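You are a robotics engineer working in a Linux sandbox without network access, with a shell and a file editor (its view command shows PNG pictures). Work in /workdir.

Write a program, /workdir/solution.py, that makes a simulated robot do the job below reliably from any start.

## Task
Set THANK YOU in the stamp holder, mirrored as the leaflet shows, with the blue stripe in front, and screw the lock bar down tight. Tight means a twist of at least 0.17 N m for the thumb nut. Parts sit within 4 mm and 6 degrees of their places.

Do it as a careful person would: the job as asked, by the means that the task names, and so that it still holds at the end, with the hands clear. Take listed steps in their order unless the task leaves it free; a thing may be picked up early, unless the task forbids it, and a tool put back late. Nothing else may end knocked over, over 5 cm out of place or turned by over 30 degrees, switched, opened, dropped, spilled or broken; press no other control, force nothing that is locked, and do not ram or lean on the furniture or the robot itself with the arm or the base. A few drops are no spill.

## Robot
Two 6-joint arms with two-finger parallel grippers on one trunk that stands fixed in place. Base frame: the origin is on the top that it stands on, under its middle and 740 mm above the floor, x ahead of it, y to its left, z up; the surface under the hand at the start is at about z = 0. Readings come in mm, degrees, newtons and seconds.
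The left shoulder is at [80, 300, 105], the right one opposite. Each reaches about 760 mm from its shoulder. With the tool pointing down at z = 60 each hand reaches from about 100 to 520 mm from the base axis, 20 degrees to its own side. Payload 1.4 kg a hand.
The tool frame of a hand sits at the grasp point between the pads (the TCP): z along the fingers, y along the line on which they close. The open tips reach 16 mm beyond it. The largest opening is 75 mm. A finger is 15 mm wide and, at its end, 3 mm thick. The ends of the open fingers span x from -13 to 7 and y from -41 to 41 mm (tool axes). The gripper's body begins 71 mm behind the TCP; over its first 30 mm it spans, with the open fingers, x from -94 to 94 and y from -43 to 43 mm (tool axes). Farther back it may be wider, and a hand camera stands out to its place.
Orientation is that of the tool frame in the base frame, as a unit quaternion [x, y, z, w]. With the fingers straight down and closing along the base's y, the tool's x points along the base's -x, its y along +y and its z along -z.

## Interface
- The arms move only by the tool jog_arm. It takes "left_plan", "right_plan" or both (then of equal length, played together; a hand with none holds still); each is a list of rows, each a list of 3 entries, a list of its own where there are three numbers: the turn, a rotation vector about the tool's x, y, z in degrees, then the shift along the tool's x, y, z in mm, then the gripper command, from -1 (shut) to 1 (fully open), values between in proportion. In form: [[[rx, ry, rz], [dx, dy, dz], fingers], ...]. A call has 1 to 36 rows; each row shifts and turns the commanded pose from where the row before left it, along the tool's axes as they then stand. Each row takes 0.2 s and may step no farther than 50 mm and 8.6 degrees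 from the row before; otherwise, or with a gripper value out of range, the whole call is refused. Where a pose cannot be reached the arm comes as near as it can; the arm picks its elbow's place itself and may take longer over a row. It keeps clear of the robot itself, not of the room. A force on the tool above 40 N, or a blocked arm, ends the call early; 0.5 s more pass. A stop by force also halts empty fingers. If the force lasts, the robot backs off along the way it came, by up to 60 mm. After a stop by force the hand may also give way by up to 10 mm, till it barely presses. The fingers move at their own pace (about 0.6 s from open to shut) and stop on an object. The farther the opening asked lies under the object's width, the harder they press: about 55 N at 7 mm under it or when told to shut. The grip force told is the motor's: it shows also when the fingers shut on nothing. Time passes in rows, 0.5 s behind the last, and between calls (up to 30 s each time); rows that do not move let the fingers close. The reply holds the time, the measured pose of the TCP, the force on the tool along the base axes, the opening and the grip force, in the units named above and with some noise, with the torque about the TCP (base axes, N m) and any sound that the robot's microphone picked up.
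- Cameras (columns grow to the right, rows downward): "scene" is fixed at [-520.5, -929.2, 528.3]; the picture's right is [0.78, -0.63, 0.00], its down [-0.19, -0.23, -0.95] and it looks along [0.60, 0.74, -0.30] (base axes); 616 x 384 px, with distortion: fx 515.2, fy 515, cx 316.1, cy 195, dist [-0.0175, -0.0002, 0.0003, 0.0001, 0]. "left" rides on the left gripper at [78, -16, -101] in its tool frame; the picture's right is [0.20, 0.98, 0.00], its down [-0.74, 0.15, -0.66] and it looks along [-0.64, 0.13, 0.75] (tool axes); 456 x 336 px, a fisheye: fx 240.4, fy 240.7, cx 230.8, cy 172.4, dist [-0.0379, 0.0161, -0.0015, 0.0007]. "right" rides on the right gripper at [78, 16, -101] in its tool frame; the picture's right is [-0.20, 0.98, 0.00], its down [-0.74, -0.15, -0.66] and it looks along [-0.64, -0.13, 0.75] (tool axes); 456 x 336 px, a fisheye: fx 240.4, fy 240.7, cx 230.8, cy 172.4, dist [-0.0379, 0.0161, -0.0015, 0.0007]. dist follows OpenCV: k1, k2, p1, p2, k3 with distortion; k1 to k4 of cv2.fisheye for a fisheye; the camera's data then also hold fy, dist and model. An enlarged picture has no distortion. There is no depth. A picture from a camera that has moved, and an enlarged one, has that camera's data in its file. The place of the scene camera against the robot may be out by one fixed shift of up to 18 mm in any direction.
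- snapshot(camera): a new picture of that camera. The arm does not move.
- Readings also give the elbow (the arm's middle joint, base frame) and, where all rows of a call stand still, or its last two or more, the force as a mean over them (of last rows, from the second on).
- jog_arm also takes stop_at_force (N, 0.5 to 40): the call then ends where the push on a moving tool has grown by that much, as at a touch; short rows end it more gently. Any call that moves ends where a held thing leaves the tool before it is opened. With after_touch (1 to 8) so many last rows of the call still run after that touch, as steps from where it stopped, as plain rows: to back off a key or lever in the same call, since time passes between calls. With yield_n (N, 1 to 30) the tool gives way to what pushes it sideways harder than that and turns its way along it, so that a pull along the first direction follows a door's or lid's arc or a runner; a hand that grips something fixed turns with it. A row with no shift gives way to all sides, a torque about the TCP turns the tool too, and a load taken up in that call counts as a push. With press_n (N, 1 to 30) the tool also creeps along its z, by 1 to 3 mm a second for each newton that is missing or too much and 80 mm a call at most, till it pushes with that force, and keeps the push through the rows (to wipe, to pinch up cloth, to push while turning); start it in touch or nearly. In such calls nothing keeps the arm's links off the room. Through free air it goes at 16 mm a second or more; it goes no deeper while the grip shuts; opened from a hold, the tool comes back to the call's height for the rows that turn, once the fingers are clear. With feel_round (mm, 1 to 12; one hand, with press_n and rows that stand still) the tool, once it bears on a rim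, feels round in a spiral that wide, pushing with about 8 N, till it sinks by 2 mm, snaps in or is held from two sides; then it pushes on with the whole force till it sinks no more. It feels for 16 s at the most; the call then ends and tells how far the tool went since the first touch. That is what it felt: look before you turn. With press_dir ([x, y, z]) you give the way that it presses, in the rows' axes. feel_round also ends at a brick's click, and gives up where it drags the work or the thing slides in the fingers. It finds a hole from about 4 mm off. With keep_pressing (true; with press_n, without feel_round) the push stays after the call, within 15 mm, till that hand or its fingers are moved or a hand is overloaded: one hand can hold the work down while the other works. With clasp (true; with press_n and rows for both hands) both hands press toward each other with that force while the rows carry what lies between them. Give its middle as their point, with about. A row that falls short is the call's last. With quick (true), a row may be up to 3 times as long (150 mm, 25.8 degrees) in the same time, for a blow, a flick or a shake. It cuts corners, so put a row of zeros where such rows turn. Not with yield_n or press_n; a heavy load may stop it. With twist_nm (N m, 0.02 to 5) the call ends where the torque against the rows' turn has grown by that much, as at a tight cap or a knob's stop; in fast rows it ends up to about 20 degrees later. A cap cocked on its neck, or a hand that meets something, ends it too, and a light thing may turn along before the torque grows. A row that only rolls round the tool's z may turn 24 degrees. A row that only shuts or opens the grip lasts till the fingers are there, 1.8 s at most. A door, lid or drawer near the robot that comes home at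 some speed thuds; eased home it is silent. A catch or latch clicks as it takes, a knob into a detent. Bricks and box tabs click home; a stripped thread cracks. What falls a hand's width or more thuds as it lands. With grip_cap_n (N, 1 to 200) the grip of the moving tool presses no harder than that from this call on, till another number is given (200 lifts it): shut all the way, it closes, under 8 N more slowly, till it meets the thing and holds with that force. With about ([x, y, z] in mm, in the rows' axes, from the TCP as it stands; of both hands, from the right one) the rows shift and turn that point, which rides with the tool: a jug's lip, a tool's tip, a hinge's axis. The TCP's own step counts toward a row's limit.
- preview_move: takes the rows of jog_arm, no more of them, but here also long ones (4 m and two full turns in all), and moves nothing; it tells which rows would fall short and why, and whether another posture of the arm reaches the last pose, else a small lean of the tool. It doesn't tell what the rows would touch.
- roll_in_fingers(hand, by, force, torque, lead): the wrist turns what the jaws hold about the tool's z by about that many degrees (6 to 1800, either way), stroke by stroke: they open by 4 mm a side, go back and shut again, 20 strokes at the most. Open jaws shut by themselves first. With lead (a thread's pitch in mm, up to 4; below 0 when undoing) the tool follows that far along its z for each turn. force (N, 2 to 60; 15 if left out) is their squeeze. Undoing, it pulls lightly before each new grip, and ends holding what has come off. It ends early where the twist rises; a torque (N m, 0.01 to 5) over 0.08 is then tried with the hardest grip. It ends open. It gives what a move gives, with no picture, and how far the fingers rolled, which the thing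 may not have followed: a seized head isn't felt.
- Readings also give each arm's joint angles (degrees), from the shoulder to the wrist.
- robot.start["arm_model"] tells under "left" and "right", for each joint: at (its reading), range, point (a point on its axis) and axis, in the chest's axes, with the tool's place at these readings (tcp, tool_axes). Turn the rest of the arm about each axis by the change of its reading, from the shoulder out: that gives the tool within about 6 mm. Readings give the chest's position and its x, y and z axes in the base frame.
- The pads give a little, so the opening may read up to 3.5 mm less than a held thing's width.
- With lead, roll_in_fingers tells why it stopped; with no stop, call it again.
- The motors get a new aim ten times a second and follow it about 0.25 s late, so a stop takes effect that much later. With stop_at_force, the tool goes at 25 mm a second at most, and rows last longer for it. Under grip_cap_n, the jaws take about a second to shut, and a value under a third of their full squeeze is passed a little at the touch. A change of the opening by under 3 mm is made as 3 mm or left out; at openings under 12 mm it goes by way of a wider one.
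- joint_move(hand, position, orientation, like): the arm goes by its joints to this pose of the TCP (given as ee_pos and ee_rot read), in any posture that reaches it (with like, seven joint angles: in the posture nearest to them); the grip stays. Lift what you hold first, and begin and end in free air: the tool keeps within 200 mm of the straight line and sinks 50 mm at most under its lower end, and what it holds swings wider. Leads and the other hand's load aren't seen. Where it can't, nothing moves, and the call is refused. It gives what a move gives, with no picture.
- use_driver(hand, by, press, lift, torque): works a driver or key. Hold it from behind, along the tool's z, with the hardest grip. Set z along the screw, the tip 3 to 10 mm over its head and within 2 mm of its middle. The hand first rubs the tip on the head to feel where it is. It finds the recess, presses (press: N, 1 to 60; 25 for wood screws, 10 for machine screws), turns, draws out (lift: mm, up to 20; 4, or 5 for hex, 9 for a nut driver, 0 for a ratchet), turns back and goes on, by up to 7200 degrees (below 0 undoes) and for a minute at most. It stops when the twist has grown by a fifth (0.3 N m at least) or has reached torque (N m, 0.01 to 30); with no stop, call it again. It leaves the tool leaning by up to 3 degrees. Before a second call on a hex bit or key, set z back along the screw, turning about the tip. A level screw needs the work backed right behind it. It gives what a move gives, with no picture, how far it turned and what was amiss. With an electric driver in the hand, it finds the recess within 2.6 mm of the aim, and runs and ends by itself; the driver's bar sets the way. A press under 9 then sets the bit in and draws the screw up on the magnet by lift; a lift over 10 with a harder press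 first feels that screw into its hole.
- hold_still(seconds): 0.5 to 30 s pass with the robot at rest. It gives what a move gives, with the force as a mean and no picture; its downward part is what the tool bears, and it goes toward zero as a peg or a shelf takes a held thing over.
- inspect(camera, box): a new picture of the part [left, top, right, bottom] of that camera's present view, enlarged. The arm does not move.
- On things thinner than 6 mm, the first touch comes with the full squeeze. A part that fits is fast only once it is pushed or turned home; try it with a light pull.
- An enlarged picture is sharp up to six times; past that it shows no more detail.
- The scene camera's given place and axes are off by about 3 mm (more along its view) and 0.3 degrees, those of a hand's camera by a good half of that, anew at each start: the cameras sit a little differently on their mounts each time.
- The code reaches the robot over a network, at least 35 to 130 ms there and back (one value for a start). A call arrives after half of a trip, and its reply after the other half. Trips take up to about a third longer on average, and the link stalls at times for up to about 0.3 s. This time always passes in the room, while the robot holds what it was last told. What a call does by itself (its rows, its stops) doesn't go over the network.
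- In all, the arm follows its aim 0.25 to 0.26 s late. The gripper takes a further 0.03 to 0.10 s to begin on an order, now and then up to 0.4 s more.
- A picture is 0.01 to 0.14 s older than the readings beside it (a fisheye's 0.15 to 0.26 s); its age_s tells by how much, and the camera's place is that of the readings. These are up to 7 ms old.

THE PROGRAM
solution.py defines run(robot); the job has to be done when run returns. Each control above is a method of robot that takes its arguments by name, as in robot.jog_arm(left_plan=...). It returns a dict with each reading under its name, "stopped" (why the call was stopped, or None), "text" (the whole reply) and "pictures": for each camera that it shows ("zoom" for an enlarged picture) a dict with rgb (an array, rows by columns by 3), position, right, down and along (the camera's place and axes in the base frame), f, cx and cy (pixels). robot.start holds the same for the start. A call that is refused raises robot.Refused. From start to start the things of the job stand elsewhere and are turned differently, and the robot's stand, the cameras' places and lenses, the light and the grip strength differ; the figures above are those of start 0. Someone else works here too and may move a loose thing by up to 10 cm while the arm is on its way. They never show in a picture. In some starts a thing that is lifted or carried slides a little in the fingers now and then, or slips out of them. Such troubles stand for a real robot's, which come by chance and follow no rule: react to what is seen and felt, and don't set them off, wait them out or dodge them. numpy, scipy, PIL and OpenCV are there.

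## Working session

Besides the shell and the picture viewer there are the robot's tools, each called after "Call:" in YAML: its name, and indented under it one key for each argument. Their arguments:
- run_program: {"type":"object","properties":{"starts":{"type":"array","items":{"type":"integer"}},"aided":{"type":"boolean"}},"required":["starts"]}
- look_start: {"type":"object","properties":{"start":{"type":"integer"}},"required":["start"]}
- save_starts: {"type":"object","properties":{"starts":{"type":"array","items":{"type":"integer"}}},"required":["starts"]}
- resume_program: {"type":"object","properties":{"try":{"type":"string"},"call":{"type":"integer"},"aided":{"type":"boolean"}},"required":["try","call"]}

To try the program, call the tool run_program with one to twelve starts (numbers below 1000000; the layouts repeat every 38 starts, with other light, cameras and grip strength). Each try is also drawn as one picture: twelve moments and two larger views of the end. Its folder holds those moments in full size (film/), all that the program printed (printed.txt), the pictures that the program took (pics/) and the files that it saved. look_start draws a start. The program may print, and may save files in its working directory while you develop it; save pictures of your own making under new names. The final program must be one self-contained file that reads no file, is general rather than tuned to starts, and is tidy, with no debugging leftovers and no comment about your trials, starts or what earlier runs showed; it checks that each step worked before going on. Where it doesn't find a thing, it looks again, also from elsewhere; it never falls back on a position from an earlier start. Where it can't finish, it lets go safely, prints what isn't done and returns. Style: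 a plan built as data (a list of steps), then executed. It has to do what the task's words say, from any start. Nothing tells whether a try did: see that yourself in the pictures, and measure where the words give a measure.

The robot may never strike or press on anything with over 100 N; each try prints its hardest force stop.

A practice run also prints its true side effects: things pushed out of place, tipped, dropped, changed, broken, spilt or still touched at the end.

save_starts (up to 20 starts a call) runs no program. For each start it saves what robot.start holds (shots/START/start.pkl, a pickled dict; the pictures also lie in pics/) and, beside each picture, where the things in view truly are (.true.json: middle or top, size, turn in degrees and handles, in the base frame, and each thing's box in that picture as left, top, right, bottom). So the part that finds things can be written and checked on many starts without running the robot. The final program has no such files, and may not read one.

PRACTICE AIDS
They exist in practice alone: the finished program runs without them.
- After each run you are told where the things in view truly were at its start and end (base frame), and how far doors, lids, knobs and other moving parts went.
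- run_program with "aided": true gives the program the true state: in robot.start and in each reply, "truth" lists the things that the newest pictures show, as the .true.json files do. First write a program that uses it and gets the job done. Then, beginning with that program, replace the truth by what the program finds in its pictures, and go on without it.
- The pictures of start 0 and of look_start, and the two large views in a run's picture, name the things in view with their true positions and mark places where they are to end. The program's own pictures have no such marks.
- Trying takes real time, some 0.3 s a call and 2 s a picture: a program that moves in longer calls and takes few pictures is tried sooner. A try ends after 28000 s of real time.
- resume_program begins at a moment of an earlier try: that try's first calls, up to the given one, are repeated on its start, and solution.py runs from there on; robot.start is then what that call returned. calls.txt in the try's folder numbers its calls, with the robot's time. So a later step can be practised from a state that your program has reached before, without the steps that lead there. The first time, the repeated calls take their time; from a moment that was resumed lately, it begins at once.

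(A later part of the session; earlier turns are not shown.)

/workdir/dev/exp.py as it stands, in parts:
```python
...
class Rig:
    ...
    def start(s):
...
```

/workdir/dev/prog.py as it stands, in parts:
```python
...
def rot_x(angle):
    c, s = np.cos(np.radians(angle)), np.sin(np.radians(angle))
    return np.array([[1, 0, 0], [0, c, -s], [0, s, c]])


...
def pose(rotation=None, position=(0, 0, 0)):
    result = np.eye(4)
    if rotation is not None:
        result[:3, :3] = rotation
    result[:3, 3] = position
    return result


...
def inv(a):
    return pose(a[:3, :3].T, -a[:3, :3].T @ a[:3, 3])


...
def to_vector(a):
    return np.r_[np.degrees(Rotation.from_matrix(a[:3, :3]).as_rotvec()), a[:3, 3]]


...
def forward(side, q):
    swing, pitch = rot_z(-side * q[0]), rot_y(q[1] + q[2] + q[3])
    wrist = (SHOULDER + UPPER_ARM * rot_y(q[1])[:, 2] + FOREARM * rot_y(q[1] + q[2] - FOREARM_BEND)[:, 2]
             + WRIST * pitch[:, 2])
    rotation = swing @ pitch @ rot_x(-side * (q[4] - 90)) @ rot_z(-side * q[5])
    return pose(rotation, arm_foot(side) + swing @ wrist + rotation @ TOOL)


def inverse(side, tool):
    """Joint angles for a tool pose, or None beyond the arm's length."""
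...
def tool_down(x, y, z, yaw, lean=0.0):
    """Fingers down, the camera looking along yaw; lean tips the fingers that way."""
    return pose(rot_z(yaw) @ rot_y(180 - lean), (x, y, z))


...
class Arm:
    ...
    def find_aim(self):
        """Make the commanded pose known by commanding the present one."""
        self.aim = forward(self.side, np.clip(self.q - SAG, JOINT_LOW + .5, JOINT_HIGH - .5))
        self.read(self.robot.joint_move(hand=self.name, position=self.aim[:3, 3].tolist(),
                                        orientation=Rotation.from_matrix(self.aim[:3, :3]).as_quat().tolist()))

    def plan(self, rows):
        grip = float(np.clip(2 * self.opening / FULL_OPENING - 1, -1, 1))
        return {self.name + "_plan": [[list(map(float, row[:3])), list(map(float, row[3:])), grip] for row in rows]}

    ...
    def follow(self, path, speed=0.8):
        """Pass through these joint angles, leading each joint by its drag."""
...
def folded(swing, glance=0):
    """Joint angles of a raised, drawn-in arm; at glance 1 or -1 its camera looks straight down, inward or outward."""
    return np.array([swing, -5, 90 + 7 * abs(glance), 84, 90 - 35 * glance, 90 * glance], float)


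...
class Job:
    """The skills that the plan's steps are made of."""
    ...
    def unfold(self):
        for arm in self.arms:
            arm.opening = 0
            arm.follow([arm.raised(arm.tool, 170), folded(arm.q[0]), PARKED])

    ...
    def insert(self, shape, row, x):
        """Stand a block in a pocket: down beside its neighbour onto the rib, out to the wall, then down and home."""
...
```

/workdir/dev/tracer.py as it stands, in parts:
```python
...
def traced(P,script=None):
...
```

```bash
cd /workdir; grep -a 'PROBE\|int ' runs/034_start7/out.txt | cut -c1-170; grep -a 'move K\|move heart' runs/030_start21/out.txt runs/028_start17/out.txt | cut -c1-140
```

```text
PROBE none 60 215
PROBE trouble 60 200 out of reach
   int out of reach
PROBE left (60, 190) tip [ 60.7 188.9  60.2] cmd 54 F [-0.5 -0.2  0.9] read [ 55.7 185.2  63.1] 105 0
   int out of reach
PROBE left (60, 180) tip [ 61.6 178.3  32.4] cmd 26 F [-0.3 -1.   1.2] read [ 55.8 174.6  34.9] 105 0
   int out of reach
PROBE left (60, 170) tip [ 60.7 168.7  11.2] cmd 6 F [0.1 0.2 0.2] read [ 54.  164.5  14.7] 105 0
PROBE left (60, 160) tip [ 60.7 159.3   1.5] cmd -2 F [1.8 1.  2.8] read [ 53.8 154.9   5.2] 105 0
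PROBE left (60, 150) tip [ 60.2 148.7   1.3] cmd -2 F [1.7 0.7 6.8] read [ 53.1 144.5   5.2] 105 0
PROBE left (60, 140) tip [ 60.2 140.2   1.2] cmd -2 F [2.6 0.3 3.4] read [ 53.  136.    5.3] 105 0
   int out of reach
PROBE left (80, 200) tip [ 81.7 197.9  60.1] cmd 54 F [-0.5 -1.4  1.1] read [ 77.1 193.9  62.8] 105 0
   int out of reach
PROBE left (90, 200) tip [ 91.5 198.7  59.7] cmd 54 F [-0.6 -1.5  0.7] read [ 86.9 195.1  62.2] 105 0
   int out of reach
PROBE left (100, 200) tip [101.3 198.3  43.9] cmd 38 F [ 1.7 -0.5  0.9] read [ 97.4 193.3  46. ] 105 0
   int out of reach
PROBE left (110, 200) tip [111.6 198.5  27.4] cmd 22 F [ 0.2 -0.4  0.7] read [105.8 195.1  27.6] 105 0
   int out of reach
PROBE left (120, 200) tip [121.7 199.1   3.6] cmd -2 F [-0.5 -0.4  1. ] read [117.9 195.2   5.9] 105 0
   int out of reach
PROBE left (30, 200) tip [ 30.2 198.7  56.8] cmd 50 F [2.6 0.6 3.6] read [ 22.8 195.3  60.2] 105 0
   int out of reach
PROBE left (15, 200) tip [ 14.3 197.   44.6] cmd 38 F [0.2 0.1 1.5] read [  5.8 193.8  47.2] 105 0
   int out of reach
PROBE left (0, 200) tip [ -1.7 195.9  23.7] cmd 18 F [-0.3 -0.5  1.9] read [-11.2 192.7  28.2] 105 0
   int out of reach
PROBE left (85, 175) tip [ 85.7 174.4   6.5] cmd 2 F [-0.5 -0.9  0.7] read [ 80.6 170.1   8.6] 105 0
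   int out of reach
PROBE left (35, 175) tip [ 36.  172.9  19.8] cmd 14 F [-0.8 -1.6  1. ] read [ 28.9 168.2  21.9] 105 0
PROBE left (95, 165) tip [ 96.3 163.4   1.1] cmd -2 F [1.8 2.7 8.6] read [ 90.6 159.1   4.3] 105 0
   int out of reach
PROBE right (60, 190) tip [ 60.3 189.9  65.1] cmd 58 F [-0.6 -0.5  0.8] read [ 61.5 186.1  70.4] 0 20
   int out of reach
PROBE right (60, 170) tip [ 61.6 170.4  26. ] cmd 22 F [0.8 0.3 0.1] read [ 63.5 166.7  30.9] 0 20
PROBE trouble 90 200 out of reach
PROBE trouble 110 200 it found no way there; nothing moved
PROBE trouble 60 400 it found no way there; nothing moved
PROBE trouble 60 420 it found no way there; nothing moved
PROBE trouble 60 440 it found no way there; nothing moved
PROBE trouble 100 400 it found no way there; nothing moved
runs/030_start21/out.txt: 253  406 move K left turn 0 lean 0 (60 155 -73) -> (319 -4 -91) effort 1.0 last
runs/030_start21/out.txt: 261  408 move K right turn 180 lean 10 (60 155 -73) -> (319 -4 -91) effort 1.2 last
runs/030_start21/out.txt: 271  417 move K left turn 0 lean 20 (60 155 -73) -> (319 -4 -91) effort 4.9 last
runs/030_start21/out.txt: 281  420 move K left turn -90 lean 10 (60 155 -73) -> (285 75 -60) effort 0.3 DETOUR
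runs/030_start21/out.txt: 288  420 move K left turn 90 lean 10 (60 155 -73) -> (285 75 -60) effort 0.4 DETOUR
runs/030_start21/out.txt: 295  420 move K right turn 90 lean 10 (60 155 -73) -> (285 75 -60) effort 0.4 DETOUR
runs/030_start21/out.txt: 304  424 move K left turn 90 lean -10 (60 155 -73) -> (285 75 -60) effort 0.8 DETOUR
runs/030_start21/out.txt: 309  426 move K left turn -90 lean -10 (60 155 -73) -> (285 75 -60) effort 0.8 DETOUR
runs/030_start21/out.txt: 316  426 move K right turn -90 lean 10 (60 155 -73) -> (285 75 120) effort 0.7 DETOUR
runs/030_start21/out.txt: 326  430 move K right turn 90 lean 30 (60 155 -73) -> (285 75 -60) effort 1.4 DETOUR
runs/030_start21/out.txt: 336  452 move K left turn -90 lean 30 (66 155 -73) -> (285 75 120) effort 0.8 DETOUR
runs/030_start21/out.txt: 340  460 move K right turn -90 lean -10 (66 155 -73) -> (210 -25 150) effort 1.0 DETOUR
runs/030_start21/out.txt: 363  508 move K right turn 180 lean 0 (209 -26 150) -> (319 -3 -90) effort 0.2 last
runs/030_start21/out.txt: 465  704 move heart right turn 180 lean 10 (183 3 -1) -> (275 -83 -91) effort 0.3 last
runs/030_start21/out.txt: 494  763 move heart left turn 0 lean 0 (180 -137 43) -> (276 -3 -91) effort 0.5 last
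runs/028_start17/out.txt: 239  458 move K left turn 0 lean 10 (265 209 47) -> (369 72 -91) effort 0.0 last
runs/028_start17/out.txt: 337  682 move heart right turn 0 lean 20 (55 161 124) -> (260 25 0) effort 0.6 DETOUR
runs/028_start17/out.txt: 347  697 move heart left turn 180 lean 10 (465 248 -131) -> (260 25 30) effort 0.0 DETOUR
runs/028_start17/out.txt: 365  744 move heart left turn 0 lean 10 (259 25 30) -> (324 -7 -91) effort 0.0 last
runs/028_start17/out.txt: 389  797 move heart left turn 180 lean -20 (58 162 125) -> (326 73 -91) effort 1.5 last
```

```bash
cd /workdir; cat dev/x_body.py dev/bodyfit.py; ls runs | grep -c .; ls runs/031* runs/032* | head -30
```

```text
import numpy as np,contextlib,pickle,re
import prog as P
def script(R):
    job=P.Job(R); job.unfold()
    rnd=np.random.default_rng(int(abs(R.start['left_ee_pos'][2]*1000+R.start['right_ee_pos'][0]*77)))
    out=[]
    for arm in job.arms:
        arm.follow([P.folded(20)]); arm.find_aim(); side=arm.side; n=0
        while n<230:
            foot=rnd.random()<.3
            yaw=rnd.uniform(0,360); lean=rnd.choice([-30,-20,-10,0,0,10,10,20,30,40]); tilt=rnd.choice([0,0,0,0,-25,25,-12,12])
            z=rnd.choice([21,33,33,33,33,58,90,130])
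            c=P.arm_foot(side)[:2] if foot else np.zeros(2)
            a=np.radians(rnd.uniform(-120,120)) if not foot else np.radians(rnd.uniform(-100,60))*side
            u=np.array([np.cos(a),np.sin(a)])
            rs=np.linspace(190,45,30)
            poses=[P.tool_down(*(c+r*u),z,yaw,lean)@P.pose(P.rot_x(tilt)) for r in rs]
            qs=[P.inverse(side,p) for p in poses]
            ok=[P.joint_room(q)>1 for q in qs]
            m=ok.index(False) if False in ok else 30
            if m<12: continue
            n+=1
            hi=P.inverse(side,P.shift(z=40)@poses[0])
            if P.joint_room(hi)<1: hi=qs[0]
            pre=[P.forward(side,q) for q in np.linspace(arm.q,hi,7)[1:]]
            path=pre+poses[:m]
            arm.opening=rnd.choice([32,40,40,40,75])
            rows=[P.to_vector(P.inv(a)@b) for a,b in zip([arm.aim]+path,path)]
            try: t=R.r.preview_move(**arm.plan(rows))['text']
            except R.Refused as e: t='refused '+str(e)
            out.append((side,foot,arm.opening,np.array(path),t))
        arm.follow([P.PARKED])
    pickle.dump(out,open('body.pkl','wb'))
    print('finished')
import pickle,re,numpy as np,collections,sys
sys.path.insert(0,'/workdir/dev')
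import prog as P
np.set_printoptions(precision=1,suppress=True,linewidth=200)
def data():
    D=[]
    for s in range(4): D+=pickle.load(open(f'/workdir/runs/031_start{s}/body.pkl','rb'))
    out=[]
    for side,foot,op,path,t in D:
        m=re.search(r'\(row (\d+): ([^;]*); short by ([\d.]+)',t)
        if not m: out.append((side,foot,op,path,None,t[:30])); continue
        out.append((side,foot,op,path,int(m[1])-1,m[2]))
    return out
if __name__=='__main__':
    D=data()
    print(collections.Counter((d[1],d[5],None if d[4] is None else d[4]>=6) for d in D))
    for foot in (False,True):
        r=[np.linalg.norm(d[3][d[4]][:2,3]-(P.arm_foot(d[0])[:2] if foot else 0)) for d in D if d[1]==foot and d[4] and d[4]>6]
        print(foot,np.histogram(r,np.arange(40,200,10))[0])
        r=[np.linalg.norm(d[3][-1][:2,3]-(P.arm_foot(d[0])[:2] if foot else 0)) for d in D if d[1]==foot and d[4] is None]
        print(' free to',np.histogram(r,np.arange(40,200,10))[0])
75
runs/031_start0:
body.pkl
calls.txt
film
film.png
log.pkl
out.txt
pics
printed.txt
solution.py

runs/031_start1:
body.pkl
calls.txt
film
film.png
log.pkl
out.txt
pics
printed.txt
solution.py

runs/031_start2:
body.pkl
calls.txt
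film
film.png
log.pkl
out.txt
pics
```

```bash
cd /workdir
cat > dev/x_body.py <<'E'
import numpy as np,contextlib,pickle,re
import prog as P
PARK=np.array([-80,25,55,85,90,0.])
def script(R):
    job=P.Job(R); job.unfold()
    for arm in job.arms: arm.follow([PARK])
    rnd=np.random.default_rng(int(abs(R.start['left_ee_pos'][2]*1000+R.start['right_ee_pos'][0]*77)))
    out=[]
    for arm in job.arms:
        arm.follow([P.folded(0),P.folded(45)]); arm.find_aim(); side=arm.side; n=0
        while n<420:
            zone=rnd.choice(['own','own','other','other','pole'])
            yaw=rnd.uniform(0,360); lean=rnd.choice([-30,-20,-10,0,0,10,10,20,30,40]); tilt=rnd.choice([0,0,0,-28,28,-14,14])
            if zone=='pole':
                a=np.radians(rnd.uniform(-100,100)); c=rnd.uniform(55,110)*np.array([np.cos(a),np.sin(a)])
            else:
                c=np.array([rnd.uniform(-10,170),rnd.uniform(130,330)])
                d=np.hypot(max(abs(c[0]-60)-36,0),max(200-c[1],0))
                if not 8<d<60: continue
                c[1]*=side if zone=='own' else -side
            poses=[P.tool_down(*c,z,yaw,lean)@P.pose(P.rot_x(tilt)) for z in np.linspace(130,15,24)]
            qs=[P.inverse(side,p) for p in poses]
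            if min(map(P.joint_room,qs))<1: continue
            n+=1
            pre=[P.forward(side,q) for q in np.linspace(arm.q,qs[0],7)[1:]]
            path=pre+poses
            arm.opening=rnd.choice([32,40,40,48])
            rows=[P.to_vector(P.inv(a)@b) for a,b in zip([arm.aim]+path,path)]
            try: t=R.r.preview_move(**arm.plan(rows))['text']
            except R.Refused as e: t='refused '+str(e)
            out.append((side,zone,arm.opening,np.array(path),t))
        arm.follow([P.folded(0),PARK])
    pickle.dump(out,open('body.pkl','wb'))
    print('finished')
E
cat > solution.py <<'E'
import sys; sys.path.insert(0,'/workdir/dev')
import prog, tracer, x_body
run=tracer.traced(prog,x_body.script)
E
```

```text
(no output)
```

Call:
run_program:
  starts: [7,28,3]
  aided: true

```text
start 7: the program ran to its end; ended at 169 s after 855 calls; force stops 0; side effects: none; picture: runs/035_start7/film.png
truly, at the start (base frame, mm): stamp holder middle [339.0, -2.0, 21.0], turned -97.0 degrees; letter t block middle [425.0, -150.0, 17.0], turned -177.0 degrees; letter h block middle [452.0, 131.0, 17.0], turned -114.0 degrees; letter a block middle [196.0, 226.0, 17.0], turned 159.0 degrees; letter n block middle [313.0, 160.0, 17.0], turned -15.0 degrees; letter k block middle [242.0, -11.0, 17.0], turned 14.0 degrees; heart block middle [262.0, 149.0, 17.0], turned 102.0 degrees; letter y block middle [146.0, -48.0, 17.0], turned 149.0 degrees; letter o block middle [405.0, -262.0, 17.0], turned -166.0 degrees; letter u block middle [234.0, 305.0, 17.0], turned 163.0 degrees; heart block middle [286.0, -162.0, 17.0], turned 39.0 degrees; lock bar middle [446.0, -34.0, 6.0], turned 100.0 degrees; thumb nut middle [238.0, 48.0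, 7.0], turned 99.0 degrees; thumb nut middle [130.0, 24.0, 7.0], turned 71.0 degrees; lantern post middle [435.0, -383.0, 80.0], turned 90.0 degrees; letter v block middle [325.0, 265.0, 17.0], turned -89.0 degrees
truly, at the end (base frame, mm): stamp holder middle [339.0, -2.0, 21.0], turned -97.0 degrees; letter t block middle [425.0, -150.0, 17.0], turned -177.0 degrees; letter h block middle [452.0, 131.0, 17.0], turned -114.0 degrees; letter a block middle [196.0, 226.0, 17.0], turned 159.0 degrees; letter n block middle [313.0, 160.0, 17.0], turned -15.0 degrees; letter k block middle [242.0, -11.0, 17.0], turned 14.0 degrees; heart block middle [262.0, 149.0, 17.0], turned 102.0 degrees; letter y block middle [146.0, -48.0, 17.0], turned 149.0 degrees; letter o block middle [405.0, -262.0, 17.0], turned -166.0 degrees; letter u block middle [234.0, 305.0, 17.0], turned 163.0 degrees; heart block middle [286.0, -162.0, 17.0], turned 39.0 degrees; lock bar middle [446.0, -34.0, 6.0], turned 100.0 degrees; thumb nut middle [238.0, 48.0, 7.0], turned 99.0 degrees; thumb nut middle [130.0, 24.0, 7.0], turned 71.0 degrees; pink mailer middle [112.0, 690.0, 2.0], turned -90.0 degrees; pink mailer back wall middle [203.0, 690.0, 2.0], turned to -0.0 degrees (shut 90.0, open 0.0)
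truly, parts that move: pink mailer back wall turns from 90 (shut) to 0 (open) degrees: -0 at the start, -0 to -0 on the way, -0 at the end
finished

start 28: the program ran to its end; ended at 85 s after 855 calls; force stops 0; side effects: none; picture: runs/035_start28/film.png
truly, at the start (base frame, mm): stamp holder middle [321.0, 482.0, 21.0], turned 85.0 degrees; letter t block middle [218.0, 424.0, 17.0], turned 149.0 degrees; letter h block middle [385.0, 669.0, 17.0], turned 44.0 degrees; letter a block middle [223.0, 118.0, 17.0], turned 91.0 degrees; letter n block middle [217.0, 701.0, 17.0], turned -7.0 degrees; letter k block middle [188.0, 655.0, 17.0], turned 73.0 degrees; heart block middle [46.0, 678.0, 17.0], turned -106.0 degrees; letter y block middle [259.0, 342.0, 17.0], turned -92.0 degrees; letter o block middle [231.0, 476.0, 17.0], turned 143.0 degrees; letter u block middle [296.0, 625.0, 17.0], turned 16.0 degrees; heart block middle [63.0, 620.0, 17.0], turned -37.0 degrees; lock bar middle [426.0, 445.0, 6.0], turned -96.0 degrees; thumb nut middle [192.0, 368.0, 7.0], turned 49.0 degrees; thumb nut middle [328.0, 302.0, 7.0], turned 8.0 degrees; letter v block middle [275.0, 715.0, 17.0], turned -89.0 degrees; lantern post middle [385.0, -77.0, 80.0], turned -90.0 degrees
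truly, at the end (base frame, mm): stamp holder middle [321.0, 482.0, 21.0], turned 85.0 degrees; letter t block middle [218.0, 424.0, 17.0], turned 149.0 degrees; letter h block middle [385.0, 669.0, 17.0], turned 44.0 degrees; letter a block middle [223.0, 118.0, 17.0], turned 91.0 degrees; letter n block middle [217.0, 701.0, 17.0], turned -7.0 degrees; letter k block middle [188.0, 655.0, 17.0], turned 73.0 degrees; heart block middle [46.0, 678.0, 17.0], turned -106.0 degrees; letter y block middle [259.0, 342.0, 17.0], turned -92.0 degrees; letter o block middle [231.0, 476.0, 17.0], turned 143.0 degrees; letter u block middle [296.0, 625.0, 17.0], turned 16.0 degrees; heart block middle [63.0, 620.0, 17.0], turned -37.0 degrees; lock bar middle [426.0, 445.0, 6.0], turned -96.0 degrees; thumb nut middle [192.0, 368.0, 7.0], turned 49.0 degrees; thumb nut middle [328.0, 302.0, 7.0], turned 8.0 degrees; letter v block middle [275.0, 715.0, 17.0], turned -89.0 degrees; pink mailer right inner wall middle [62.0, 946.0, 2.0], turned to 0.0 degrees (shut 90.0, open 0.0)
truly, parts that move: pink mailer right inner wall turns from 90 (shut) to 0 (open) degrees: 0 at the start, 0 to 0 on the way, 0 at the end
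finished

start 3: the program ran to its end; ended at 92 s after 853 calls; force stops 0; side effects: none; picture: runs/035_start3/film.png
truly, at the start (base frame, mm): stamp holder middle [309.0, 106.0, 21.0], turned -90.0 degrees; letter t block middle [427.0, 7.0, 17.0], turned -112.0 degrees; letter h block middle [453.0, 381.0, 17.0], turned 100.0 degrees; letter a block middle [527.0, -131.0, 17.0], turned -157.0 degrees; letter n block middle [254.0, 299.0, 17.0], turned -129.0 degrees; letter k block middle [414.0, 147.0, 17.0], turned -45.0 degrees; heart block middle [216.0, 124.0, 17.0], turned 103.0 degrees; letter y block middle [157.0, 56.0, 17.0], turned 150.0 degrees; letter o block middle [234.0, 245.0, 17.0], turned -7.0 degrees; letter u block middle [371.0, -75.0, 17.0], turned -94.0 degrees; heart block middle [286.0, -25.0, 17.0], turned 6.0 degrees; lock bar middle [478.0, 193.0, 6.0], turned 102.0 degrees; thumb nut middle [169.0, 178.0, 7.0], turned 13.0 degrees; thumb nut middle [171.0, -100.0, 7.0], turned -147.0 degrees; lantern post middle [434.0, -285.0, 80.0], turned 90.0 degrees; lantern post middle [435.0, -341.0, 80.0], turned 90.0 degrees
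truly, at the end (base frame, mm): stamp holder middle [309.0, 106.0, 21.0], turned -90.0 degrees; letter t block middle [427.0, 7.0, 17.0], turned -112.0 degrees; letter h block middle [453.0, 381.0, 17.0], turned 100.0 degrees; letter a block middle [527.0, -131.0, 17.0], turned -157.0 degrees; letter n block middle [254.0, 299.0, 17.0], turned -129.0 degrees; letter k block middle [414.0, 147.0, 17.0], turned -45.0 degrees; heart block middle [216.0, 124.0, 17.0], turned 103.0 degrees; letter y block middle [157.0, 56.0, 17.0], turned 150.0 degrees; letter o block middle [234.0, 245.0, 17.0], turned -7.0 degrees; letter u block middle [371.0, -75.0, 17.0], turned -94.0 degrees; heart block middle [286.0, -25.0, 17.0], turned 6.0 degrees; lock bar middle [478.0, 193.0, 6.0], turned 102.0 degrees; thumb nut middle [169.0, 178.0, 7.0], turned 13.0 degrees; thumb nut middle [171.0, -100.0, 7.0], turned -147.0 degrees; pink mailer right outer wall middle [112.0, 665.0, 2.0], turned to -0.0 degrees (shut 90.0, open 0.0); pink mailer right wall top middle [112.0, 630.0, 2.0], turned to 0.0 degrees (shut 90.0, open 0.0)
truly, parts that move: pink mailer right outer wall turns from 90 (shut) to 0 (open) degrees: -0 at the start, -0 to -0 on the way, -0 at the end; pink mailer right wall top turns from 90 (shut) to 0 (open) degrees: 0 at the start, 0 to 0 on the way, 0 at the end
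finished
```

```bash
cd /workdir; wc -l dev/parts/*.py; ls dev; ls runs | tail -20
```

```text
  173 dev/parts/10_geometry.py
  236 dev/parts/20_view.py
  168 dev/parts/30_shapes.py
  152 dev/parts/40_find.py
   85 dev/parts/50_calibration.py
  244 dev/parts/60_arm.py
  105 dev/parts/70_table.py
  160 dev/parts/75_plan.py
  187 dev/parts/80_look.py
  506 dev/parts/85_job.py
   52 dev/parts/90_run.py
 2068 total
__pycache__
ba0.py
barlog.py
blocks.pkl
bodyfit.py
build.py
cal1.pkl
cal1.py
cal2.py
cal3.pkl
cal3.py
cal4.py
close.pkl
d0.py
d1.py
d2.py
d3.py
d4.py
d5.py
d6.py
d7.py
d8.py
d9.py
e1.py
e2.py
e3.py
e4.py
e5.py
e6.py
ed.py
ex.py
exp.py
hooks.py
kin.py
leads.py
lg.py
logw.py
offl.py
parts
parts_030
pics.py
plot.py
prog.py
rep.py
sheet.py
sol_026.py
t1.py
t2.py
tracer.py
vis.py
x_body.py
x_drop.py
x_probe.py
030_start9
031_start0
031_start1
031_start2
031_start3
032_start1
033_start18
033_start22
033_start28
033_start3
033_start30
033_start31
033_start34
033_start39
033_start8
033_start9
034_start7
035_start28
035_start3
035_start7
```

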